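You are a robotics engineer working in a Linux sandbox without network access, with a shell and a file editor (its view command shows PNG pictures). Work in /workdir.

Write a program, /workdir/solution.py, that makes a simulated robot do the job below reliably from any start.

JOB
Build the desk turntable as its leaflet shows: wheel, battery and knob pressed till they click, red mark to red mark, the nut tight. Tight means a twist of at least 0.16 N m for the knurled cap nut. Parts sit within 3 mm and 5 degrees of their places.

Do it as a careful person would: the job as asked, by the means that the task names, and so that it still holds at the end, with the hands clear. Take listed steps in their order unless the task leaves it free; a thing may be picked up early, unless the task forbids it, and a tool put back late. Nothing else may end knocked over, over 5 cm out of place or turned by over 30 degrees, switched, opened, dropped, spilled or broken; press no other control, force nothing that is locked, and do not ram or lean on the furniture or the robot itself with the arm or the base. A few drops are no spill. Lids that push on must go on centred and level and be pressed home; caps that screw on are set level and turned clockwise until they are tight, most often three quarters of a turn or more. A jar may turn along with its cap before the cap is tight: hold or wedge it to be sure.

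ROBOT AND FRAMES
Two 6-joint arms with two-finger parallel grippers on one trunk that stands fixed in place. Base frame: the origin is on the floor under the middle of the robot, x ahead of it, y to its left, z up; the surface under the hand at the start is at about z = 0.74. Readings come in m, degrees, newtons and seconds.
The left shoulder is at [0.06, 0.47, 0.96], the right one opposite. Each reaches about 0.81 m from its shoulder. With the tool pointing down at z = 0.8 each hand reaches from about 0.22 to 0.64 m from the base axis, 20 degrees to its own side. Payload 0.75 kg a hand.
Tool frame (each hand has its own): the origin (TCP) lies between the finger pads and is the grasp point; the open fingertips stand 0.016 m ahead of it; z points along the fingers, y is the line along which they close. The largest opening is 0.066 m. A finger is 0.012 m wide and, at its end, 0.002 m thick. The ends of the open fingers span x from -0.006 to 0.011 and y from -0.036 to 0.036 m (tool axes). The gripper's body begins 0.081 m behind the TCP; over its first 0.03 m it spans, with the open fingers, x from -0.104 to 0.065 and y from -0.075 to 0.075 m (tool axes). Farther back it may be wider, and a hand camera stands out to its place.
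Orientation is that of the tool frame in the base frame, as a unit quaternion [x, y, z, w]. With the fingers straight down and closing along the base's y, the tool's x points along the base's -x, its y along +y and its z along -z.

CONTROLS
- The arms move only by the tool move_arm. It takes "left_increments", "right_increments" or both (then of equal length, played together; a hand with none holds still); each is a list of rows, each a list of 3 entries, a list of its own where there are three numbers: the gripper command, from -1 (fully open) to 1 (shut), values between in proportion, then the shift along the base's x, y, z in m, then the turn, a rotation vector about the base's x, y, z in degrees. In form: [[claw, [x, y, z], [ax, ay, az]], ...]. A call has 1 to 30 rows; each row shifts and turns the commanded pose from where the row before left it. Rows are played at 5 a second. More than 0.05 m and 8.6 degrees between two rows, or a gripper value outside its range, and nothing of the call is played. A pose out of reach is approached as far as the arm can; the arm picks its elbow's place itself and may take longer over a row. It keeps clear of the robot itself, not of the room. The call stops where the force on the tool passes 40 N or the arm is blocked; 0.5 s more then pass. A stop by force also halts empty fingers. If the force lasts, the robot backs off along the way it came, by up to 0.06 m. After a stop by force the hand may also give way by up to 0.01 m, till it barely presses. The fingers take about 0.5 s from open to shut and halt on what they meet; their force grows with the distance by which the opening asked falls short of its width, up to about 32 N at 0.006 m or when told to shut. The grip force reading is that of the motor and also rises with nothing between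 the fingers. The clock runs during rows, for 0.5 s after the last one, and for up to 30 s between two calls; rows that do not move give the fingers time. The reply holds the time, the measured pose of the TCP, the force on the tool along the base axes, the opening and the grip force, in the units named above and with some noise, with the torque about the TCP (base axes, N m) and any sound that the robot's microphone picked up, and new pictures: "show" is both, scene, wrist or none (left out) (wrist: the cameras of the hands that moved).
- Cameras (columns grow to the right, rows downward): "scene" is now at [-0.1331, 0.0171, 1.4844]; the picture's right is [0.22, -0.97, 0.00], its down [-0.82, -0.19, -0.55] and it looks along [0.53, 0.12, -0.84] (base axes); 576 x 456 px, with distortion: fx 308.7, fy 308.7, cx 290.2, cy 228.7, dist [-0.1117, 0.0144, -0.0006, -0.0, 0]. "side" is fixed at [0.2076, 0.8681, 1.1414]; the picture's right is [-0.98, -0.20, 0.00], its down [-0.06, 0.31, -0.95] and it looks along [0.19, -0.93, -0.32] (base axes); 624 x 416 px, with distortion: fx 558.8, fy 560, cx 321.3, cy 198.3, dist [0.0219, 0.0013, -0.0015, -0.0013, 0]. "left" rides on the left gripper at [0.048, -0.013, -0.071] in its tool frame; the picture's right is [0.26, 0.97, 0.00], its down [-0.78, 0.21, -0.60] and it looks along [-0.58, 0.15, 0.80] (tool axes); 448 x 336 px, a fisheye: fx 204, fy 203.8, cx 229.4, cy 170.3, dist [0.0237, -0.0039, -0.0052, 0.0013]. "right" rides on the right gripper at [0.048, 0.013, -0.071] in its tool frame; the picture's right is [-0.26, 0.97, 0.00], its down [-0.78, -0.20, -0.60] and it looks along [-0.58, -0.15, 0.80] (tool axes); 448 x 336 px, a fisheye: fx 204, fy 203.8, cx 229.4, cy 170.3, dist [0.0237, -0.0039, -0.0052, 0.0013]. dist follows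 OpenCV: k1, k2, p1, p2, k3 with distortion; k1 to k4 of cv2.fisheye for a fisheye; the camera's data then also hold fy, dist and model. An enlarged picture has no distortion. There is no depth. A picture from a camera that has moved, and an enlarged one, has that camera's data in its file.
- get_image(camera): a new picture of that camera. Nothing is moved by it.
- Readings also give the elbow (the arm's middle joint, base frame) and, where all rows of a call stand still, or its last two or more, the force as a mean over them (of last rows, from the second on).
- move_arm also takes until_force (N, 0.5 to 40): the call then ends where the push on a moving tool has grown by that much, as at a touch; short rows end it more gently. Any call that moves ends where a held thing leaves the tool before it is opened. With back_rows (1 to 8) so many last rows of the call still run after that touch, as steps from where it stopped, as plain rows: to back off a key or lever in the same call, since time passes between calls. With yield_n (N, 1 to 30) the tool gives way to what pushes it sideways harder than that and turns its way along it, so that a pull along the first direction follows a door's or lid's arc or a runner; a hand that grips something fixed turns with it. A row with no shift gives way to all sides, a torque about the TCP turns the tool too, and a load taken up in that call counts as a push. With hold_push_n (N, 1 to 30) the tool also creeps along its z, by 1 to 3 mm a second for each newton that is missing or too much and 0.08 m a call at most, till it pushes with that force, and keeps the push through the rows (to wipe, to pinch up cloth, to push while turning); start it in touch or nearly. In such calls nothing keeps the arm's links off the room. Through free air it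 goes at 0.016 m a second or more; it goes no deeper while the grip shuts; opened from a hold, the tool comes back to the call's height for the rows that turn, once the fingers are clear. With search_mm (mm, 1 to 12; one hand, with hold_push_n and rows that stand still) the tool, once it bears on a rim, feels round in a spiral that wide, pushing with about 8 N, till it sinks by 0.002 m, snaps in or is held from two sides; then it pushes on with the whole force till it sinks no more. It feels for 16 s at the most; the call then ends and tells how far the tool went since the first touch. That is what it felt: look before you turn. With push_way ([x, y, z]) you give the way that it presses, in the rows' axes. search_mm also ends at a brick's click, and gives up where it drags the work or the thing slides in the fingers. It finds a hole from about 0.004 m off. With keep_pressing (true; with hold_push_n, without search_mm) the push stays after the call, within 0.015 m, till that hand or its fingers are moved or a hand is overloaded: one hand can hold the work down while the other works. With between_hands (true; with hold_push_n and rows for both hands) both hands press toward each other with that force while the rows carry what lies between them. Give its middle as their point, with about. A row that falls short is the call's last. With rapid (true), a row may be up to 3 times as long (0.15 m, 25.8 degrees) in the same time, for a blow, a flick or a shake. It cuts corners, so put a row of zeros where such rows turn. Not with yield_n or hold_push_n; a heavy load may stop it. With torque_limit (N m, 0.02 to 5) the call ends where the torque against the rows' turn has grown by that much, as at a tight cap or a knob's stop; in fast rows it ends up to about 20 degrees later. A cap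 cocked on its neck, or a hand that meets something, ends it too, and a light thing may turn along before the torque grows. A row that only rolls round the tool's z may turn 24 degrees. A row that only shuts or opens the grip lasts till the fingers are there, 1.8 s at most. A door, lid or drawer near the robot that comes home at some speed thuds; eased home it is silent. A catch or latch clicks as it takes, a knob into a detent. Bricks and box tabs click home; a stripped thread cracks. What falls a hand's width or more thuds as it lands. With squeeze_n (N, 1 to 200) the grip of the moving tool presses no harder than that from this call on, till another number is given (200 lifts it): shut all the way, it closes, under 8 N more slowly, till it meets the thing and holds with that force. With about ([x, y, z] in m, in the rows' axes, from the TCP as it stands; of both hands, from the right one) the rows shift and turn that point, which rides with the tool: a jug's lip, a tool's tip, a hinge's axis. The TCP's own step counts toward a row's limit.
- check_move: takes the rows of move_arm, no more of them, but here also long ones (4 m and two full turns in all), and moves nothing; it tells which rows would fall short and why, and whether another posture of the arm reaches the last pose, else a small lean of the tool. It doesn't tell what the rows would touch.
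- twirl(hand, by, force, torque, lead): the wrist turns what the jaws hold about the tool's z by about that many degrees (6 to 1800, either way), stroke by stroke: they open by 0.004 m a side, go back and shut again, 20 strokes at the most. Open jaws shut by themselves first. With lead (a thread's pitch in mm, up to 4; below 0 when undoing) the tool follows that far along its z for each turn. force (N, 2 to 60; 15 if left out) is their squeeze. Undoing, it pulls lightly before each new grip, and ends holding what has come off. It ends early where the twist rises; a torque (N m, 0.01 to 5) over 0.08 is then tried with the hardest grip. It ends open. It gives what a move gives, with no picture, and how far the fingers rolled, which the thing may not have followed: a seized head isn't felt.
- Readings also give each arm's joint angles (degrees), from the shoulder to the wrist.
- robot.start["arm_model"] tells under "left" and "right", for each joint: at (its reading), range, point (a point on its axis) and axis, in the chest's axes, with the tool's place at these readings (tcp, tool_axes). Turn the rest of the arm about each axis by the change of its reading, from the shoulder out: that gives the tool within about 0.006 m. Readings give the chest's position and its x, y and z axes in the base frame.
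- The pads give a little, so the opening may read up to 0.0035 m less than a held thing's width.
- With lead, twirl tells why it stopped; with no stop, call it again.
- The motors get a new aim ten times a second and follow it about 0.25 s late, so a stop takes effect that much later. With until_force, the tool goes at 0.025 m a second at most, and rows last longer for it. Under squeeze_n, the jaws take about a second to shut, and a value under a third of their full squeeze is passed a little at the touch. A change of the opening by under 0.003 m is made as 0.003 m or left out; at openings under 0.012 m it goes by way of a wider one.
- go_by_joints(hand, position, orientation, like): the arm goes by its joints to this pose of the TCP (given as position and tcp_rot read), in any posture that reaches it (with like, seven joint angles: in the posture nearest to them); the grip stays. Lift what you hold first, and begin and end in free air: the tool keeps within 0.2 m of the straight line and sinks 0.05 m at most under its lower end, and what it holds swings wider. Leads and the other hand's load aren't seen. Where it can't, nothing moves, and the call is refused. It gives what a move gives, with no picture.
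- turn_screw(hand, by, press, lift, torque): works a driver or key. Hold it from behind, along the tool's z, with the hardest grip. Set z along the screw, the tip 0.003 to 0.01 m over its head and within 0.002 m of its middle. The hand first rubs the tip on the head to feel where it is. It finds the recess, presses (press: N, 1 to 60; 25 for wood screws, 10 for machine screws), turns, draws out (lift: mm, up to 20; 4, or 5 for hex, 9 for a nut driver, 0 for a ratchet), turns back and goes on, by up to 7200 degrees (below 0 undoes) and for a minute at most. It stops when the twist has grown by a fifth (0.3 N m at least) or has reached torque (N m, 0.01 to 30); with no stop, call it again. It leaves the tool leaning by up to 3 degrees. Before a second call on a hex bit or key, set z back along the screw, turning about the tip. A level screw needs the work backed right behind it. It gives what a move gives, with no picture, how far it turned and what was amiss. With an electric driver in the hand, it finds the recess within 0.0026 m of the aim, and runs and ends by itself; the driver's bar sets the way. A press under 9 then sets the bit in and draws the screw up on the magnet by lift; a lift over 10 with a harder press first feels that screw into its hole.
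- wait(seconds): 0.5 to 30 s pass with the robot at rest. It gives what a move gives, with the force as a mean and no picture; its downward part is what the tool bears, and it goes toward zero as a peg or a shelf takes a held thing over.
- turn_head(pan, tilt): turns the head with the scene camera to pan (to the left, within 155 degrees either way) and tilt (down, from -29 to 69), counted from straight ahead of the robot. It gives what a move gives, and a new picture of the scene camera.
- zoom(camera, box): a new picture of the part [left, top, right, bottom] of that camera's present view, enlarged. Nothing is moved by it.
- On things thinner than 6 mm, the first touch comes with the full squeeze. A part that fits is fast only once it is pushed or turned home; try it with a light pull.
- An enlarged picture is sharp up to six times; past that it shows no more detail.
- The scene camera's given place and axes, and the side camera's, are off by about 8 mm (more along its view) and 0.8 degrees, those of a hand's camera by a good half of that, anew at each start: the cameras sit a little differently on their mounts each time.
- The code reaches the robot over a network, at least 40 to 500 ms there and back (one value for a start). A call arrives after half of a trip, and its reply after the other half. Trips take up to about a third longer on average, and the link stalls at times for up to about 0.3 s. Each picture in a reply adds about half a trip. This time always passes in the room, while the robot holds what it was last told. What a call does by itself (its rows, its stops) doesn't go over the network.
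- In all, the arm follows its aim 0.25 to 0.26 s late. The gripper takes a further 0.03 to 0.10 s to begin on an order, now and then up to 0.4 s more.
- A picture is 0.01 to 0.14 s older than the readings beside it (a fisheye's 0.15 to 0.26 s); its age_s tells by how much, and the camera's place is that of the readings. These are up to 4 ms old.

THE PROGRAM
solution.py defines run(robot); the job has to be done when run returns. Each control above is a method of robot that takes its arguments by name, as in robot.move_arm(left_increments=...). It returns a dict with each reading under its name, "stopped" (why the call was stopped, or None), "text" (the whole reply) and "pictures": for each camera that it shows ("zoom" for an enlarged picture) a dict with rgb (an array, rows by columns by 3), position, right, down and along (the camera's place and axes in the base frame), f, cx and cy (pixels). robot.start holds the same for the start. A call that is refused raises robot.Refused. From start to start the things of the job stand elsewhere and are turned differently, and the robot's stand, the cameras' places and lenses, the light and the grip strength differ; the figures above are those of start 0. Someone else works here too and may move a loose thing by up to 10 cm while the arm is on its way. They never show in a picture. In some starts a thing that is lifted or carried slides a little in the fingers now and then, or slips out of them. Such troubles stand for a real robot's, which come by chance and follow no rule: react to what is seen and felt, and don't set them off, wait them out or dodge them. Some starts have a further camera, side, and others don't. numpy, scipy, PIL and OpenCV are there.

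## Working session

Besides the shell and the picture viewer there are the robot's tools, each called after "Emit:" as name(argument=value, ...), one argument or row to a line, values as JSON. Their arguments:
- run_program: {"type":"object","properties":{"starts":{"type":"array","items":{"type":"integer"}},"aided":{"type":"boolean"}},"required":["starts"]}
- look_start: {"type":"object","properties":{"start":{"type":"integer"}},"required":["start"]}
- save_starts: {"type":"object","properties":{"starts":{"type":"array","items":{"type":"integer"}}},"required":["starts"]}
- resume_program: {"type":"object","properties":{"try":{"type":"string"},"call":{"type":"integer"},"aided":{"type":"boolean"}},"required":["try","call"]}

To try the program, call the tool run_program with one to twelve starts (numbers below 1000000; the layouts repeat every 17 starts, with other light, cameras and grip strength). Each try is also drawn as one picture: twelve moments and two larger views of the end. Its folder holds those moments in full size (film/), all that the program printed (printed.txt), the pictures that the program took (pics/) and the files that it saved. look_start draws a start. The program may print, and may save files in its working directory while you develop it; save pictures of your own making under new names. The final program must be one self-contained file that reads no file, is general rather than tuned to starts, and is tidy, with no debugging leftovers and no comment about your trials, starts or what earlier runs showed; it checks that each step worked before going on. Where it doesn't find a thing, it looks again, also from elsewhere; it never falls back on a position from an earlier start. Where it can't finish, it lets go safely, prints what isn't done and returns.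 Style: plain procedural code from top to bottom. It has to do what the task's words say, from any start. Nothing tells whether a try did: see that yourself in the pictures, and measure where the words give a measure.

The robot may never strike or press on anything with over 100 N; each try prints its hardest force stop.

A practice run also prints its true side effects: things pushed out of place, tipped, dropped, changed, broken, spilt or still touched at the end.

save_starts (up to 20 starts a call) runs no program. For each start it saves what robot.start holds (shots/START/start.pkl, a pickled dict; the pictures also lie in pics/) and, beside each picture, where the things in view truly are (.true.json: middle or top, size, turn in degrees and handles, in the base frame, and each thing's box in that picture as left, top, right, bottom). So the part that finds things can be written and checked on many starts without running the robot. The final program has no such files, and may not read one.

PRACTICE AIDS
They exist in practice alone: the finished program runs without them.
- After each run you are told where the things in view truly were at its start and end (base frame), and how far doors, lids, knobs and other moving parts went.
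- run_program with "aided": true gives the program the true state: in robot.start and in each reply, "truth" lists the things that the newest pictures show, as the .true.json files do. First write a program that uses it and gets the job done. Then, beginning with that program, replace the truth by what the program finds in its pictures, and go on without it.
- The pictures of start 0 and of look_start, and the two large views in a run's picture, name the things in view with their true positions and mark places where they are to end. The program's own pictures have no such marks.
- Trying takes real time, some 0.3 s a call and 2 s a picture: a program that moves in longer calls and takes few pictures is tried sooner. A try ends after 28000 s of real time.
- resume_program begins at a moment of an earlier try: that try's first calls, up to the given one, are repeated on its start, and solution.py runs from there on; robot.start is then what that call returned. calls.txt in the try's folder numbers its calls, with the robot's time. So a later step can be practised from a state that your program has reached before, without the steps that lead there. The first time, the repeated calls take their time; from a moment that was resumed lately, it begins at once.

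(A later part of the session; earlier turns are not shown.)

```bash
cd /workdir && cat src/6_planning.py src/7_calibrate.py
```

```text
# ---------------------------------------------------------------- planning

PINCH = np.array([2.5, 0.0, 11.0])   # where the pads take hold, in the tool's frame
PLAY = 13.0                          # how much wider than a part the jaws open round it
SLANTWISE = 7                        # the cost of a grip across a roller's corner
ROUND = ('roller', 'bearing', 'wheel', 'platter', 'nut', 'knob')


def spins(count):
    return np.array([turn(2, a) for a in np.arange(count) * 360 / count])


# The turns that leave a part as good as it was.
SYMMETRIES = {kind: spins(24 if kind in ROUND else 4 if kind == 'motor' else 1) for kind in SHAPES}
SYMMETRIES['roller'] = np.concatenate([spins(24), turn(1, 180) @ spins(24)])

# Where a part may be pinched (the fingers close along y of that frame), its width there, and what that costs.
HOLDS = {
    'base': [(shift(SPINDLE + z * UP) @ S, width, cost) for z, width, cost in ((53, 10, 0), (62, 36, 20)) for S in spins(12)],
    'roller': [(np.eye(4), 24, 0), (turn(0, 90), 25.4, 1)] + [(turn(0, a), 25.4, SLANTWISE) for a in (30, -30, 60, -60)],
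    'motor': [(shift(18 * UP), 28, 0)] + [(shift(38 * UP) @ turn(2, a), 5, 3) for a in (22.5, 45, 67.5)],
    'bearing': [(shift(16 * UP), 26, 0)],
    'wheel': [(shift(9.5 * UP), 30, 0)],
    'platter': [(shift(20 * UP), 36, 0)],
    'nut': [(shift(10 * UP), 28, 0)],
    'guard': [(shift(53 * UP) @ S, width, cost) for S, width, cost in zip(spins(4), (40, 12) * 2, (0.5, 0) * 2)],
    'knob': [(shift(12 * UP), 22, 0)],
    'battery': [(shift(18 * UP) @ S, width, 0) for S, width in zip(spins(4), (50, 22) * 2)]
    + [(shift(15 * UP) @ turn(0, a), 30, 0) for a in (90, -90)],
}

# A grip is the tool's pose in the part's frame, the part's width, and the grip's cost.
GRIPS = {kind: [(H @ turn(1, pitch) @ shift(-PINCH), width, cost) for H, width, cost in holds
                for pitch in np.arange(0, 360, 7.5)] for kind, holds in HOLDS.items()}


def hand_points(opening):
    """Points over the fingers, the hand's camera and the face of the gripper's body."""
    finger = [[x, opening / 2 + y, z] for z in np.r_[17, np.arange(13, -81, -6)]
              for x in np.linspace(np.interp(z, [-45, -35, 17], [-24, -20, -2.5]),
                                   np.interp(z, [-45, -30, 17], [28, 21, 7.8]), 4 if z > -10 else 8)
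              for y in (np.interp(z, [-35, 17], [5, 0]), np.interp(z, [-35, 17], [26, 2]))]
    body = [[x, y, -78] for x in np.linspace(-107, 68, 21) for y in np.linspace(-78, 78, 19) if abs(x) < 40 or abs(y) < 40]
    camera = [[x, y, -61] for x in (38, 48, 58) for y in np.linspace(-24, 24, 7)]
    return np.concatenate([finger, np.array(finger) * [1, -1, 1], body, camera])


def relief(solids):
    """The height of the solids' tops over each cell of the table."""
    heights = np.full(GROUND.shape[:2], TABLE, 'f4')
    for normals, distances, middle, radius in solids:
        (top, left), (bottom, right) = cell_of(middle - radius), cell_of(middle + radius)
        box = np.s_[top:bottom + 1, left:right + 1]
        rise = np.where(np.abs(normals[:, 2]) < 1e-4, 1e-4, normals[:, 2])
        z = (distances + 1 - GROUND[box][..., :2] @ normals[:, :2].T) / rise
        roof, floor = z[..., rise > 0].min(-1), z[..., rise < 0].max(-1)
        heights[box] = np.maximum(heights[box], np.where(roof > floor, roof, 0))
    return heights


def reliefs(but):
    """The heights round a part that is to be handled, with no margin and with two wider ones."""
    heights = relief(obstacles(but) + WORLD['leaflet'])
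    return [cv2.dilate(heights, cv2.getStructuringElement(cv2.MORPH_ELLIPSE, (size, size))) for size in (1, 5, 9)]


def body_gap(tools):
    """How much room the hand has before the robot's own stand at each tool pose."""
    balls = np.array([[x, side * y, z, r] for x, y, z, r in ((0, 11, -153, 91), (2, 21, -70, 101), (-115, 18, -110, 49))
                      for side in (1, -1)])
    middles = balls[:, :3] @ tools[:, :3, :3].transpose(0, 2, 1) + tools[:, None, :3, 3]
    return (norm(np.maximum(middles[..., [0, 2]] - [131, 803], 0), axis=2) - balls[:, 3]).min(1)


def strain(hand, kind, tools, slack=0):
    """How awkward each tool pose is for the arm with such a part; infinite where it is out of reach.
    The platter is too heavy for a stretched arm. A pose like one that has not worked costs more."""
    _, upper, elbow, roll, pitch, spin = np.abs(inverse(hand, tools) - ARMS[hand]['zero']).T
    tilt = np.degrees(np.arccos(np.clip(-tools[:, 2, 2], -1, 1)))
    gap = body_gap(tools)
    lever = norm((tools[:, :3, 3] - shoulder(hand))[:, :2], axis=1) * (kind == 'platter')
    cost = ((tilt / 40) ** 2 + (roll / 120) ** 2 + (spin / 160) ** 4 + 15 * tools[:, 2, 1] ** 2
            + sum(np.maximum([(upper - 62) / 4, (70 - elbow) / 25, (35 - pitch) / 20, (20 - gap) / 7,
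                              (lever - 580) / 40], 0) ** 2))
    for T in ARMS[hand]['setbacks']:
        cost += 3 * ((norm(tools[:, :3, 3] - T[:3, 3], axis=1) < 25) & (norm(tools[:, :3, :3] - T[:3, :3], axis=(1, 2)) < 0.5))
    margin = np.min([(69.5 - upper) * 3, (elbow - 32) / 2, 150 - elbow, 120 - roll, pitch - 15, 115 - pitch,
                     (160 - spin) / 3, gap, (685 - lever) / 3], 0)
    return np.where(margin > -slack, cost, np.inf)


def crowding(tools, width, heights):
    """How near the open hand comes to other things at each tool pose; infinite where it would touch."""
    points = hand_points(min(width + PLAY, WIDEST)) @ tools[:, :3, :3].transpose(0, 2, 1) + tools[:, None, :3, 3]
    cells = cell_of(points)
    touch, near, nearish = [(points[..., 2] < level[cells] + gap).any(1) for level, gap in zip(heights, (0.5, 1.5, 2))]
    return np.where(touch, np.inf, 2 * near + 0.5 * nearish)


def levelled(kind, X):
    """A round part's pose, turned about its axis so that its y lies level."""
    if kind not in ROUND or abs(X[2, 2]) > 0.99:
        return X
    y = unit(np.cross(UP, X[:3, 2]))
    return pose(np.c_[np.cross(y, X[:3, 2]), y, X[:3, 2]], X[:3, 3])


def options(kind, X, heights, seating=False):
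    """For each hand and grip: the least cost of holding the part at pose X, and the tool's pose for it.
    Seating takes a steeper tool and no slantwise grip, and the base's far end has to show beside the platter."""
    grips, widths, costs = map(np.array, zip(*GRIPS[kind]))
    tools = levelled(kind, X) @ SYMMETRIES[kind] @ grips[:, None]
    most_tilt = 61 if not seating else 3 if kind == 'nut' else 47
    usable = (-tools[..., 2, 2] > np.cos(np.radians(most_tilt))) & (np.abs(tools[..., 2, 1]) < 0.3)
    usable[(costs == SLANTWISE) & seating] = False
    cost = np.full((2,) + usable.shape, np.inf)
    if usable.any():
        cost[:, usable] = [strain(hand, kind, tools[usable]) for hand in SIDE]
    for width in set(widths):
        chosen = np.isfinite(cost).any(0) & (widths == width)[:, None]
        cost[:, chosen] += crowding(tools[chosen], width, heights)
    if seating and kind == 'platter':
        cost += 3 * (tools[..., :3, 0] @ X[:3, 0]) ** 2
    return (cost.min(2) + costs).ravel(), tools[np.arange(len(grips)), cost.argmin(2)].reshape(-1, 4, 4)


def free_spots(name, heights, shunned):
    """A few places with room for the part and the fingers, spread over the arms' easy reach."""
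    kind = kind_of(name)
    own = relief(moved(SHAPES[kind], THINGS[name])['solids']) > TABLE if name in THINGS else False
    free = (heights[0] <= TABLE) & ((WORLD['bare'] > 0) | own) & ~shunned
    room = cv2.distanceTransform(free.astype('u1'), cv2.DIST_L2, 5) * CELL - SIZES[kind] + 10 * (kind == 'guard')
    cost = np.where(room > 8, np.maximum(36 - room, 0) * 8, np.inf)
    spots = []
    for x, y in ((300, 0), (310, 200), (310, -200), (430, 200), (430, -200), (460, 0)):
        total = cost + norm(GROUND[..., :2] - [x, y], axis=2)
        best = np.unravel_index(total.argmin(), total.shape)
        if np.isfinite(total[best]):
            spots.append(GROUND[best])
    return spots


def waypoints(name, X, heights, shunned):
    """The poses in which the part, now at pose X, could be set down for the time being."""
    kind = kind_of(name)
    rests = RESTS[kind][:2 if kind in ('battery', 'roller') else 1]
    rests += RESTS[kind][2:] if kind in ROUND and kind != 'roller' and X[2, 2] < -0.5 else []
    return [resting(kind, rest, yaw, x, y) for x, y, _ in free_spots(name, heights, shunned) for rest, period in rests
            for yaw in np.arange(0, 360 if kind == 'battery' else period or 1, 30)]


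def plan(name, seat, shunned=None):
    """The next move that takes a part toward its seat; with cells to shun, out of them to a place on the way.
    The battery is first stood up, so that its mark can be seen.
    Returns the hand, the grip, the tool's poses at both ends, and the place on the table unless it is the seat."""
    kind, heights = kind_of(name), reliefs(but=name)
    pick, pick_tools = options(kind, THINGS[name], heights)
    put, put_tools = options(kind, seat, heights, seating=True)
    unread = kind == 'battery' and THINGS[name][2, 2] < 0.9
    ends = [(put + (np.inf if unread or shunned is not None else 0), put_tools, None)]
    if np.min(pick + ends[0][0]) > 5 and kind != 'base':
        places = waypoints(name, THINGS[name], heights, np.zeros(heights[0].shape, bool) if shunned is None else shunned)
        stops = [options(kind, X, heights) for X in places]
        costs = np.array([cost for cost, _ in stops]).reshape(-1, len(put))
        onward = put
        for _ in range(3):
            remaining = np.minimum((costs + onward).min(1), 60) + 3
            onward = np.minimum(put, (costs + remaining[:, None]).min(0, initial=np.inf))
        ends += [(cost + rest, tools, X) for (cost, tools), rest, X in zip(stops, remaining, places)]
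    cost, tools, place = min(ends, key=lambda end: np.min(pick + end[0]))
    best = np.argmin(pick + cost)
    if not np.isfinite(pick + cost)[best]:
        return None
    hand, grip = divmod(best, len(GRIPS[kind]))
    return {'hand': list(SIDE)[hand], 'grip': GRIPS[kind][grip][0], 'width': GRIPS[kind][grip][1],
            'pick': pick_tools[best], 'put': tools[best], 'place': place, 'cost': (pick + cost)[best]}


def footprint(poses, margin):
    """The cells that the base sweeps between these poses."""
    rim = np.concatenate([apply(X, rectangle(250 + 2 * margin, 150 + 2 * margin, 0, r=12 + margin)) for X in poses])
    hull = cv2.convexHull(np.c_[cell_of(rim)[::-1]].astype('i4'))
    return cv2.fillConvexPoly(np.zeros(GROUND.shape[:2], 'u1'), hull, 1) > 0


def in_the_way(cells):
    return [name for name, X in THINGS.items()
            if name != 'base' and cells[cell_of(corners(kind_of(name), X))].any()]


def awkwardness(X):
    """How hard the seats of a base at pose X are to reach for the nearer arm, the nut's above all,
    and how hard it is for one arm to bring the platter."""
    seats = np.array([apply(X, seat[:3, 3]) for _, seat in STEPS])
    reaches = np.array([norm((seats - shoulder(hand))[:, :2], axis=1) for hand in SIDE])
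    spindle = reaches[:, [kind for kind, _ in STEPS].index('nut')]
    platter = [norm((THINGS['platter'][:3, 3] - shoulder(hand))[:2]) if 'platter' in THINGS else 0 for hand in SIDE]
    return (np.sum((np.maximum(reaches.min(0) - 530, 0) / 50) ** 2) + (max(spindle.min() - 530, 0) / 15) ** 2
            + max(np.maximum(spindle, platter).min() - 600, 0) / 15)


def corridor(X, Y):
    return footprint([X, Y], 2) | footprint([twisted(X, offset(Y, X) * 0.3, X[:3, 3]), Y], 12)


def choose_stand():
    """Where the base should stand: in easy reach, at the end of a straight way with little in it."""
    X = THINGS['base']
    tolls = {'platter': 8, 'guard': 2, **dict.fromkeys(WORLD['stuck'], 30), 'holder': 100}
    trials = [(awkwardness(X) - 2, X)]
    for x in range(310, 480, 15):
        for y in range(-120, 200, 15):
            Y = pose(X[:3, :3], [x, y, X[2, 3]])
            if WORLD['area'][footprint([Y], 20)].all():
                toll = sum(tolls.get(name, 1) for name in in_the_way(corridor(X, Y)))
                trials.append((awkwardness(Y) + toll + norm((Y - X)[:2, 3]) / 150, Y))
    return min(trials, key=lambda trial: trial[0])[1]


# ---------------------------------------------------------------- calibration

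def find_fingers(robot, hand):
    """Finds where the hand's camera truly sits from the fingers' outlines at three openings."""
    arm = ARMS[hand]
    views = []
    for opening in (34, 50, WIDEST):
        set_jaws(robot, hand, opening, 4)
        view = zoom(robot, hand, (112, 84, 336, 252))
        view.update(camera=arm['eye'], blinds=[], shape=fingers_shape(arm['opening']))
        view['shape']['solids'] = []
        views.append(view)
    trials = []
    for depth in (-10, -5, 0, 5, 10):
        X = slide(views[-1]['shape'], shift(arm['eye'][:3, 2] * depth), views[-1], 14, shrink=3, level=False)[1]
        X = fit(views[-1]['shape'], X, views[-1:], [5, 5, 5, 0.2, 0.2, 0.2], reaches=(16, 10, 6, 4))[0]
        trials.append(fit(views[-1]['shape'], X, views, [4, 4, 4, 0.4, 0.4, 0.4], reaches=(6, 4, 3), expected=np.eye(4)))
    X, quality = best_of(trials)
    eye = inv(X) @ arm['eye']
    arm['eye fix'], arm['eye'] = arm['eye fix'] @ inv(arm['eye']) @ eye, eye
    return quality


def solve_zeros(sightings, base):
    """Finds the joints' zero errors and the base's pose from sightings of the base. Returns the worst misfit too."""
    def misfits(x):
        zeros, X = {'left': x[:6], 'right': x[6:12]}, on_table(*x[12:15]) @ shift(UP * x[15])
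        errors = [offset(forward(hand, q + zeros[hand]) @ FLANGE, X @ tool) for hand, q, tool in sightings]
        priors = np.r_[x[:12] / np.tile([1, 1, 1, 4, 4, 4], 2), (x[12:14] - base[:2, 3]) / 12, x[15] / 2]
        return np.r_[np.ravel(np.array(errors) * [1, 1, 1, 4, 4, 4]), priors]

    result = least_squares(misfits, np.r_[np.zeros(12), base[:2, 3], heading(base[:, 0]), 0])
    ARMS['left']['zero'], ARMS['right']['zero'] = result.x[:6], result.x[6:12]
    return on_table(*result.x[12:15]) @ shift(UP * result.x[15]), np.abs(result.fun[:6 * len(sightings)]).max()


def sight_base(view, X, radius, blinds=()):
    """The base's pose in a hand's view, sought within radius of X, and how well it fits."""
    shape, freedom = shape_of('base'), (30, 30, 30, 5, 5, 5)
    trials = []
    for yaw in (0, -5, 5):
        start = slide(shape, X @ turn(2, yaw), view, radius, blinds, 4, level=False)[1]
        trials.append(fit(shape, start, [view], freedom, blinds, (16, 8, 4, 3, 3)))
        if trials[-1][1] > 0.7:
            break
    return best_of(trials)


def calibrate(robot):
    """Calibrates the fingers, the joints and the head camera by views of the base. Tells whether they agree."""
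    seen, sightings = THINGS['base'], []
    for hand in SIDE:
        for k, (swing, tilt, distance) in enumerate([(0, 10, 350), (-35, 15, 290), (0, 25, 360), (35, 15, 290)]):
            centre = apply(THINGS['base'], 14 * UP)
            travel(robot, hand, viewpoint(hand, centre, swing, tilt, distance))
            if k == 0 and find_fingers(robot, hand) < 0.7:
                return False
            view = look(robot, hand, centre, 170)
            X, quality = sight_base(view, THINGS['base'], 50)
            if quality < 0.55:
                return False
            sightings.append((hand, ARMS[hand]['joints'], inv(X) @ view['tool']))
            THINGS['base'], misfit = solve_zeros(sightings, seen)
        park(robot, hand)
    view = look(robot, 'scene', apply(seen, 14 * UP), 130)
    X, quality = fit(SHAPES['base'], seen, [view], (10, 10, 10, 0.6, 0.6, 0.6), reaches=(8, 4, 3, 3))
    if quality < 0.55 or misfit > 4:
        return False
    WORLD['head fix'] = inv(view['given']) @ THINGS['base'] @ inv(X) @ view['camera']
    return True
```

```bash
cd /workdir && cat src/8_handling.py src/9_run.py
```

```text
# ---------------------------------------------------------------- picking and carrying

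HOVER = 45.0


def nearest_alike(kind, goal, X):
    """The pose as good as the goal that a part reaches from pose X by the least turn."""
    if kind not in ROUND:
        return max(goal @ SYMMETRIES[kind], key=lambda Y: np.trace(Y[:3, :3].T @ X[:3, :3]))
    axis = goal[:3, 2] * (-1 if kind == 'roller' and goal[:3, 2] @ X[:3, 2] < 0 else 1)
    return pose(Rotation.align_vectors([axis], [X[:3, 2]])[0].as_matrix() @ X[:3, :3], goal[:3, 3])


def refine(name, view, radius):
    """A lying thing's pose in a hand's view, sought within radius of where it was, and how well it fits."""
    shape, X, blinds = shape_of(kind_of(name)), THINGS[name], obstacles(but=name)
    start = slide(shape, X, view, radius, blinds, 3)[1]
    return best_of(fit(shape, Y, [view], (6, 6, 1, 1, 1, 10), blinds, (12, 6, 4, 3)) for Y in (X, start))


def inspect(robot, hand, name):
    """Brings the places of a thing and its neighbours up to date by the hand's camera.
    Returns how much lower than the table the arm sees them, or None if the thing is not there."""
    kind = kind_of(name)
    middle = middle_of(kind, THINGS[name])
    view = look(robot, hand, middle, SIZES[kind] + 45)
    seen = [name]
    for other in [other for other in THINGS if other != name]:
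        if norm(middle_of(kind_of(other), THINGS[other]) - middle) < SIZES[kind_of(other)] + 45:
            X, quality = refine(other, view, 6)
            if quality > 0.6 and len(outline(SHAPES[kind_of(other)], X, view)[0]) > 80:
                THINGS[other] = X
                seen.append(other)
    X, quality = refine(name, view, 12)
    if quality < 0.68 and kind != 'base':
        X, quality = best_of([(X, quality), recognise(kind, view, middle, 20, obstacles(but=name))])
    if quality < 0.5:
        WORLD['in vain'].setdefault(kind, []).append(THINGS.pop(name)[:3, 3])
        return None
    THINGS[name] = read_label(X, view)[0] if kind == 'battery' else X
    sink = np.clip(TABLE - min(corners(kind_of(each), THINGS[each])[:, 2].min() for each in seen), 0, 8)
    THINGS.update({each: raised(THINGS[each], sink) for each in seen})
    return sink


def gripping(hand):
    return ARMS[hand]['opening'] > max(ARMS[hand]['width'] - 6, 1)


def held_pose(hand):
    return tool_pose(hand) @ ARMS[hand]['held']


def let_go(robot, hand, rise=HOVER):
    """Opens the jaws where the hand stands and lifts it clear."""
    ARMS[hand]['part'] = None
    set_jaws(robot, hand, ARMS[hand]['width'] + PLAY, 4)
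    glide(robot, hand, raised(tool_pose(hand), rise))


def approach(robot, name, seat, shunned):
    """Brings a hand over a thing, ready for its next move. Returns that move, or None."""
    for _ in range(3):
        move = plan(name, seat, shunned)
        if move is None:
            return None
        hand = move['hand']
        park(robot, OTHER[hand])
        ARMS[hand].update(claw=claw_for(move['width'] + PLAY), width=move['width'])
        if not travel(robot, hand, raised(move['pick'], HOVER)) or (sink := inspect(robot, hand, name)) is None:
            return None
        target = nearest_alike(kind_of(name), THINGS[name], move['pick'] @ inv(move['grip'])) @ move['grip']
        change = offset(target, move['pick'])
        cost = strain(hand, kind_of(name), target[None], slack=3) + crowding(target[None], move['width'], reliefs(but=name))
        if norm(change[:3]) < 20 and norm(change[3:]) < 15 and np.isfinite(cost):
            return {**move, 'pick': raised(target, -sink), 'pose': raised(THINGS[name], -sink)}
    return None


def pick(robot, name, seat, shunned=None):
    """Takes hold of a thing for its next move. Returns that move, or None if it did not work."""
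    move = approach(robot, name, seat, shunned)
    if move is None:
        return None
    hand, arm = move['hand'], ARMS[move['hand']]
    settle(robot, hand, raised(move['pick'], 22), within=1.5, tries=3)
    if glide(robot, hand, move['pick'], pace=8):
        settle(robot, hand, move['pick'], within=2, tries=1)
        set_jaws(robot, hand, 0, 5)
        if gripping(hand) and arm['opening'] < move['width'] + 2.5:
            del THINGS[name]
            arm.update(part=name, held=inv(tool_pose(hand)) @ move['pose'], origin=move['pick'])
            arm['held'][1, 3] -= apply(arm['held'] @ move['grip'], PINCH)[1]
            return move
    arm['setbacks'].append(move['pick'])
    let_go(robot, hand)
    return None


def find_held(robot, hand, least=0.35):
    """Brings the pose of the part between the fingers up to date. Tells whether it is there."""
    arm, kind = ARMS[hand], kind_of(ARMS[hand]['part'])
    if not gripping(hand):
        return False
    view = look(robot, hand, middle_of(kind, held_pose(hand)), SIZES[kind] + 8)
    trials = []
    for swing in (0, 15, -15, 30, -30):
        X = view['tool'] @ shift(PINCH) @ turn(1, swing) @ shift(-PINCH) @ arm['held']
        for start, reach in ((X, 12), (slide(SHAPES[kind], X, view, 8, shrink=5, level=False)[1], 24)):
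            trials.append(fit(SHAPES[kind], start, [view], (3, 3, 3, 5, 5, 5), (), (reach, 12, 6, 4, 3), X, spacing=6))
        X, quality = best_of(trials)
        if quality > 0.55:
            break
    if quality > least:
        arm['held'] = inv(view['tool']) @ X
    return quality > least


def tool_for(hand, goal):
    """The tool's pose that puts the held part at the goal."""
    return nearest_alike(kind_of(ARMS[hand]['part']), goal, held_pose(hand)) @ inv(ARMS[hand]['held'])


def set_down(robot, hand, place):
    """Stands the held part on the table."""
    name = ARMS[hand]['part']
    find_held(robot, hand)
    if gripping(hand):
        glide(robot, hand, tool_for(hand, place), pace=8)
        THINGS[name] = nearest_alike(kind_of(name), place, held_pose(hand))
    let_go(robot, hand)


def put_aside(robot, hand):
    """Frees a hand of the part that it still holds."""
    arm, name = ARMS[hand], ARMS[hand]['part']
    heights = reliefs(but=name)
    trials = [(arm['origin'] @ arm['held'], -1000, arm['origin'])]
    for X in waypoints(name, held_pose(hand), heights, np.zeros(heights[0].shape, bool)):
        tools = X @ SYMMETRIES[kind_of(name)] @ inv(arm['held'])
        costs = strain(hand, kind_of(name), tools) + crowding(tools, arm['width'], heights)
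        trials.append((X, -costs.min(), tools[costs.argmin()]))
    place, _, tool = best_of(trials)
    if not gripping(hand) or travel(robot, hand, raised(tool, 25)):
        set_down(robot, hand, place)


# ---------------------------------------------------------------- fitting

# How high over its seat a part first meets it.
ENTRY = {'roller': 14.5, 'motor': 6.5, 'bearing': 66.7, 'wheel': 9, 'platter': 39.7, 'nut': 9.5, 'guard': 14, 'knob': 12,
         'battery': 8}
CLICKING = ('wheel', 'knob', 'battery')
SWING = 160.0   # how far the wrist rolls either way in a stroke
TIGHT = 0.2     # N m: the twist asked of the nut, with a margin for the noise of its reading


def find_base(robot, hand, seat, blinds):
    """Brings the base's pose up to date by the hand's camera. Returns the view, or None if the base is not there."""
    view = look(robot, hand, apply(THINGS['base'], seat[:3, 3] * [0.7, 0.7, 0] + 20 * UP), 110)
    X, quality = fit(shape_of('base'), THINGS['base'], [view], (4, 4, 4, 1, 1, 2), blinds, (8, 4, 3, 3))
    if quality < 0.6:
        X, quality = best_of([(X, quality), sight_base(view, THINGS['base'], 30, blinds)])
    if quality < 0.45:
        return None
    THINGS['base'] = X
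    return view


def aim(robot, hand, step):
    """The tool's pose that seats the held part, by fresh looks at the part and the base; None if that can't be done."""
    kind, seat = STEPS[step]
    if not find_held(robot, hand) or find_base(robot, hand, seat, moved(SHAPES[kind], held_pose(hand))['solids']) is None:
        return None
    target = tool_for(hand, THINGS['base'] @ seat)
    return target if np.isfinite(strain(hand, kind, target[None], slack=8)) else None


def press(robot, hand, target, force):
    """Pushes down with a force that grows evenly, rocking a little, and eases off again."""
    q = joints_for(hand, target)
    way = np.sign(joints_for(hand, raised(target, -5)) - q)
    forces = np.r_[np.arange(2, force, 3), [force] * 4]
    pushes = [[np.cos(k * np.pi / 2), np.sin(k * np.pi / 2), -f] for k, f in enumerate(forces)]
    play(robot, hand, [command_for(hand, q, way, push) for push in pushes], still=0)
    follow(robot, hand, [ARMS[hand]['joints']] * 3)


def press_home(robot, hand, target, kind, clicks):
    """Presses a part that clicks harder and harder until it has, and any other lightly."""
    for force in (12, 18, 25, 32) if kind in CLICKING else (4,):
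        if kind not in CLICKING or WORLD['clicks'] == clicks:
            press(robot, hand, target, force)


def insert(robot, hand, step):
    """Lines the held part up over its seat and lowers it in, anew if it lands on the rim.
    Returns the tool's pose at the seat, or None if the part did not go in."""
    kind = STEPS[step][0]
    entry = ENTRY[kind]
    for attempt in range(14):
        target = aim(robot, hand, step)
        if target is None:
            return None
        stray = turn(2, 137.5 * attempt) @ shift([0.35 * np.sqrt(max(attempt - 3, 0)), 0, 0])
        over = shift(stray[:3, 3]) @ target
        settle(robot, hand, raised(over, entry + 3), within=0.6, tries=6)
        if kind == 'nut':
            return target if glide(robot, hand, raised(over, entry - 2), pace=2, push=-UP) else None
        glide(robot, hand, raised(over, entry - 6.5), pace=3)
        if tool_pose(hand)[2, 3] < target[2, 3] + entry - 3:
            glide(robot, hand, target, pace=5)
            return target
        glide(robot, hand, raised(over, entry + 8))
    return None


def check_seat(robot, hand, step):
    """Looks at a part on the base. Returns its pose, or None if it is not seen, and whether it sits in its place."""
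    kind, seat = STEPS[step]
    view = find_base(robot, hand, seat, moved(SHAPES[kind], THINGS['base'] @ seat)['solids'])
    if view is None:
        return None, False
    place, blinds = THINGS['base'] @ seat, moved(shape_of('base'), THINGS['base'])['solids']
    X, quality = best_of(fit(SHAPES[kind], raised(place, height), [view], (1, 1, 5, 4, 4, 4), blinds, (8, 4, 3, 3))
                         for height in (0, 3, 7, 12))
    if quality < 0.4:
        return None, False
    X = read_label(X, view)[0] if kind == 'battery' else X
    error = offset(X, nearest_alike(kind, place, X), middle_of(kind, place))
    return X, norm(error[:2]) < 2.2 and -4 < error[2] < 2.3 and norm(error[3:]) < 5


def over_nut(hand, X):
    """The tool's pose for turning the nut at pose X: upright, the fingertips clear of the platter's hub."""
    tips = np.r_[X[:2, 3], max(X[2, 3] + 3, THINGS['base'][2, 3] + 75.5)]
    return nearest_alike('nut', shift(tips) @ UPSIDE_DOWN, tool_pose(hand)) @ shift([-1.5, 0, -17])


def find_nut(robot, hand, X):
    """Looks between the open fingers for the nut at pose X. Tells whether it stands on the spindle."""
    ARMS[hand]['held'] = inv(tool_pose(hand)) @ X
    if not find_held(robot, hand, least=0.5):
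        return False
    X = held_pose(hand)
    return 66 < X[2, 3] - THINGS['base'][2, 3] < 86 and angle_between(X[:3, 2], UP) < 10


def grip_nut(robot, hand, seat):
    """Lets go of the nut, rolls back, and takes hold of it again in its middle. Tells whether it is on the spindle."""
    arm, X = ARMS[hand], held_pose(hand)
    set_jaws(robot, hand, arm['width'] + PLAY, 3)
    roll(robot, hand, SIDE[hand] * arm['joints'][5] - SWING, 23)
    if not find_nut(robot, hand, X):
        glide(robot, hand, raised(tool_pose(hand), 30))
        find_base(robot, hand, seat, ())
        X = THINGS['base'] @ seat
        settle(robot, hand, raised(over_nut(hand, X), 22), within=1.5)
        if not any(find_nut(robot, hand, raised(X, height)) for height in (0, 7)):
            return False
    X = held_pose(hand)
    settle(robot, hand, over_nut(hand, X), within=1, tries=5)
    arm['held'] = inv(tool_pose(hand)) @ X
    arm['held'][1, 3] = 0
    set_jaws(robot, hand, 0, 4)
    return gripping(hand) and arm['opening'] < arm['width'] + 2.5


def twist_nut(robot, hand):
    """Turns the nut on in short steps, bearing down so that the base stays. Returns the twist that it takes."""
    follow(robot, hand, [ARMS[hand]['joints']], push=-4 * UP)
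    twists = []
    while len(twists) < 4 and sum(twists[-2:]) < 0.54:
        twists.append(abs(roll(robot, hand, 6, 4)[hand + '_wrist_torque'][2]))
    follow(robot, hand, [ARMS[hand]['joints']] * 2)
    return np.mean(twists[-2:])


def tighten(robot, hand, seat):
    """Screws the nut down, stroke by stroke. Tells whether it is tight; None if it has come off the spindle.
    The twist read at the end of a free stroke is the wrist's own friction."""
    arm, frictions, snug = ARMS[hand], [0.04], False
    for _ in range(15):
        if snug:
            twist = twist_nut(robot, hand) - np.mean(frictions)
            if twist > TIGHT:
                return True
            snug = twist > 0.08
        else:
            stroke = roll(robot, hand, SWING + SIDE[hand] * arm['joints'][5], 12, torque_limit=0.12)
            twist = stroke[hand + '_wrist_torque'][2]
            snug = bool(stroke['stopped']) or abs(twist) > 0.13
            frictions += [] if snug else [twist]
        if not any(grip_nut(robot, hand, seat) for _ in range(3)):
            return None
        follow(robot, hand, [arm['joints']], still=0)
    return False


def tap_home(robot, hand, kind, X, clicks):
    """Presses with the shut fingertips on a part that stands at pose X, not quite home."""
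    middle = middle_of(kind, X)
    top = np.r_[middle[:2], corners(kind, X)[:, 2].max()]
    T = pointing(heading(top - shoulder(hand)), lean(hand, top))
    target = shift(top - apply(T, [2.5, 0, 17])) @ T
    ARMS[hand]['claw'] = claw_for(12)
    travel(robot, hand, raised(target, 8))
    settle(robot, hand, raised(target, 4), within=1.5, tries=2)
    glide(robot, hand, target, pace=3)
    press_home(robot, hand, target, kind, clicks)
    let_go(robot, hand, rise=HOVER + 15)


def audit(robot, steps):
    """Looks at the parts of these steps from aslant, in doubt from both sides.
    One that is out of its place is to be fitted again."""
    doubtful = dict.fromkeys(steps)
    for hand in SIDE:
        if doubtful:
            park(robot, OTHER[hand])
            travel(robot, hand, viewpoint(hand, apply(THINGS['base'], 30 * UP), 0, 25, 260))
        for step in list(doubtful):
            name = WORLD['done'].pop(step)
            doubtful[step], seated = check_seat(robot, hand, step)
            WORLD['done'][step] = name
            if seated:
                del doubtful[step]
    for step, X in doubtful.items():
        name = WORLD['done'].pop(step)
        if X is not None:
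            THINGS[name] = X


def click_home(robot, hand, step, clicks):
    """Presses again on a part that has not clicked yet. Tells whether it has then."""
    for _ in range(2):
        if WORLD['clicks'] == clicks and (X := check_seat(robot, hand, step)[0]) is not None:
            tap_home(robot, hand, STEPS[step][0], X, clicks)
    return WORLD['clicks'] > clicks


def mount(robot, hand, step):
    """Fits the held part and checks it. A part that does not go in stays in the hand."""
    (kind, seat), name, clicks = STEPS[step], ARMS[hand]['part'], WORLD['clicks']
    target = insert(robot, hand, step)
    if target is None:
        return
    if kind == 'nut':
        tight = tighten(robot, hand, seat)
        let_go(robot, hand)
        if tight is not None:
            WORLD['done'][step] = name
            WORLD['doubts'][step] = None if tight else 'the nut is not tight'
        return
    press_home(robot, hand, target, kind, clicks)
    let_go(robot, hand, rise=max(HOVER, ENTRY[kind] + 10))
    if kind in CLICKING:
        fast = click_home(robot, hand, step, clicks)
        WORLD['doubts'][step] = None if fast else f'the {kind} has not clicked'
    else:
        fast = check_seat(robot, hand, step)[1]
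    WORLD['done'][step] = name
    if not fast:
        audit(robot, [step])


def advance(robot, name, step, stand=None, shunned=None):
    """Makes one move with a part: to its seat if that can be done, else to a better place on the table."""
    kind, seat = STEPS[step]
    move = pick(robot, name, (THINGS['base'] if stand is None else stand) @ seat, shunned)
    if move is None:
        return
    hand, arm, place = move['hand'], ARMS[move['hand']], move['place']
    if (glide(robot, hand, raised(tool_pose(hand), 15), pace=6, still=0)
            and travel(robot, hand, raised(move['put'], ENTRY[kind] + 14 if place is None else 25))):
        mount(robot, hand, step) if place is None else set_down(robot, hand, place)
    elif gripping(hand) and norm((tool_pose(hand) - move['pick'])[:2, 3]) < 40:
        arm['setbacks'].append(move['pick'])
        set_down(robot, hand, move['pose'])
    if arm['part'] and gripping(hand):
        arm['setbacks'].append(move['put'])
    elif arm['part']:
        let_go(robot, hand)


def clear(robot, names, stand, shunned):
    """Takes the first of these parts that can be moved out of the shunned cells. Tells whether there was one."""
    for name in names:
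        steps = [step for step, (kind, _) in enumerate(STEPS) if kind == kind_of(name)]
        if steps and plan(name, stand @ STEPS[steps[0]][1], shunned):
            advance(robot, name, steps[0], stand, shunned)
            return True
    return False


def pull_base(robot, stand):
    """Slides the base by its spindle to its new stand."""
    move = pick(robot, 'base', stand)
    if move is not None:
        hand = move['hand']
        here = tool_pose(hand)
        target = shift((stand - held_pose(hand))[:3, 3] * [1, 1, 0]) @ here
        glide(robot, hand, target, pace=8, push=3 * unit((target - here)[:3, 3]))
        follow(robot, hand, [ARMS[hand]['joints']] * 2)
        THINGS['base'] = on_table(*held_pose(hand)[:2, 3], heading(held_pose(hand)[:, 0]))
        let_go(robot, hand, rise=60)



# ---------------------------------------------------------------- the job

PATIENCE = 16   # moves in a row that may pass without a further part being fitted


def wake(robot):
    WORLD.update({'done': {}, 'doubts': {}, 'clicks': 0, 'gazes': 0, 'in vain': {}, 'stuck': [],
                  'head fix': np.eye(4), 'calibrated': False})
    for hand in SIDE:
        ARMS[hand] = {'zero': np.zeros(6), 'trim': np.zeros(6), 'claw': -1, 'part': None, 'setbacks': [],
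                      'eye fix': np.eye(4), 'lens': robot.start['pictures'][hand]}
    note(robot.start)
    for hand, arm in ARMS.items():
        arm.update(eye=inv(tool_pose(hand)) @ camera_pose(arm['lens']), command=arm['read'])
        jump(robot, hand, PARKED)
    shift_gaze(robot)


def steps_due():
    return [step for step in range(len(STEPS)) if step not in WORLD['done']]


def make_room(robot, name, seat):
    """Looks closely at a part that no grip seems to suit. If still none does, moves one of its neighbours away."""
    kind = kind_of(name)
    middle = middle_of(kind, THINGS[name])
    hand = min(SIDE, key=lambda hand: norm(middle - shoulder(hand)))
    travel(robot, hand, viewpoint(hand, middle, 0, lean(hand, middle) / 3, 220))
    if inspect(robot, hand, name) is None:
        return
    if plan(name, THINGS['base'] @ seat):
        return advance(robot, name, steps_due()[0])
    near = norm((GROUND - middle)[..., :2], axis=2) < SIZES[kind] + 40
    clear(robot, [other for other in in_the_way(near) if other != name], THINGS['base'], near)


def fit_next_part(robot):
    """Moves the part that is due toward its seat; one that lies nowhere may be in its seat already.
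    What the platter will cover is checked before, and the guard at the end."""
    step = steps_due()[0]
    kind, seat = STEPS[step]
    names = [name for name in THINGS if kind_of(name) == kind]
    moves = {name: move for name in names if (move := plan(name, THINGS['base'] @ seat))}
    if moves:
        advance(robot, min(moves, key=lambda name: moves[name]['cost']), step)
    elif names:
        make_room(robot, names[0], seat)
    elif kind != 'nut':
        WORLD['done'][step] = next(name for name in missing() if kind_of(name) == kind)
        audit(robot, [step])
    due = [STEPS[step][0] for step in steps_due()]
    if step in WORLD['done'] and due[:1] in (['platter'], []):
        audit(robot, [step for step in WORLD['done'] if STEPS[step][0] in (('roller', 'bearing') if due else ('guard',))])


def next_move(robot):
    """Looks over the table and does the one thing that is due."""
    survey(robot)
    for hand in SIDE:
        if ARMS[hand]['part']:
            return put_aside(robot, hand)
    wanted = ['base'] + [STEPS[step][0] for step in steps_due()[:None if WORLD['gazes'] < 2 else 1] if WORLD['calibrated']]
    if any(kind_of(name) in wanted for name in missing()):
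        shift_gaze(robot)
        survey(robot)
        if WORLD['calibrated']:
            look_around(robot, wanted)
    if 'base' not in THINGS:
        return
    if not WORLD['calibrated']:
        WORLD['calibrated'] = calibrate(robot)
        return THINGS.clear()
    stand = choose_stand() if awkwardness(THINGS['base']) > 3 else THINGS['base']
    if stand is THINGS['base'] or not plan('base', stand):
        return fit_next_part(robot)
    way = corridor(THINGS['base'], stand)
    names = [name for name in in_the_way(way) if name not in WORLD['stuck']]
    if not names:
        pull_base(robot, stand)
    elif not clear(robot, names, stand, way | footprint([stand], 25)):
        WORLD['stuck'] += names


def run(robot):
    wake(robot)
    most, idle = 0, 0
    while steps_due() and idle < PATIENCE:
        try:
            next_move(robot)
        except Exception as error:
            print('A move was broken off:', repr(error))
        idle = 0 if len(WORLD['done']) > most else idle + 1
        most = max(most, len(WORLD['done']))
    for hand in SIDE:
        if ARMS[hand]['part']:
            put_aside(robot, hand)
        park(robot, hand)
    faults = [*filter(None, WORLD['doubts'].values()), *[f'the {STEPS[step][0]} is not fitted' for step in steps_due()]]
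    print('Not done: ' + '; '.join(faults) + '.' if faults else 'The turntable is built.')
```

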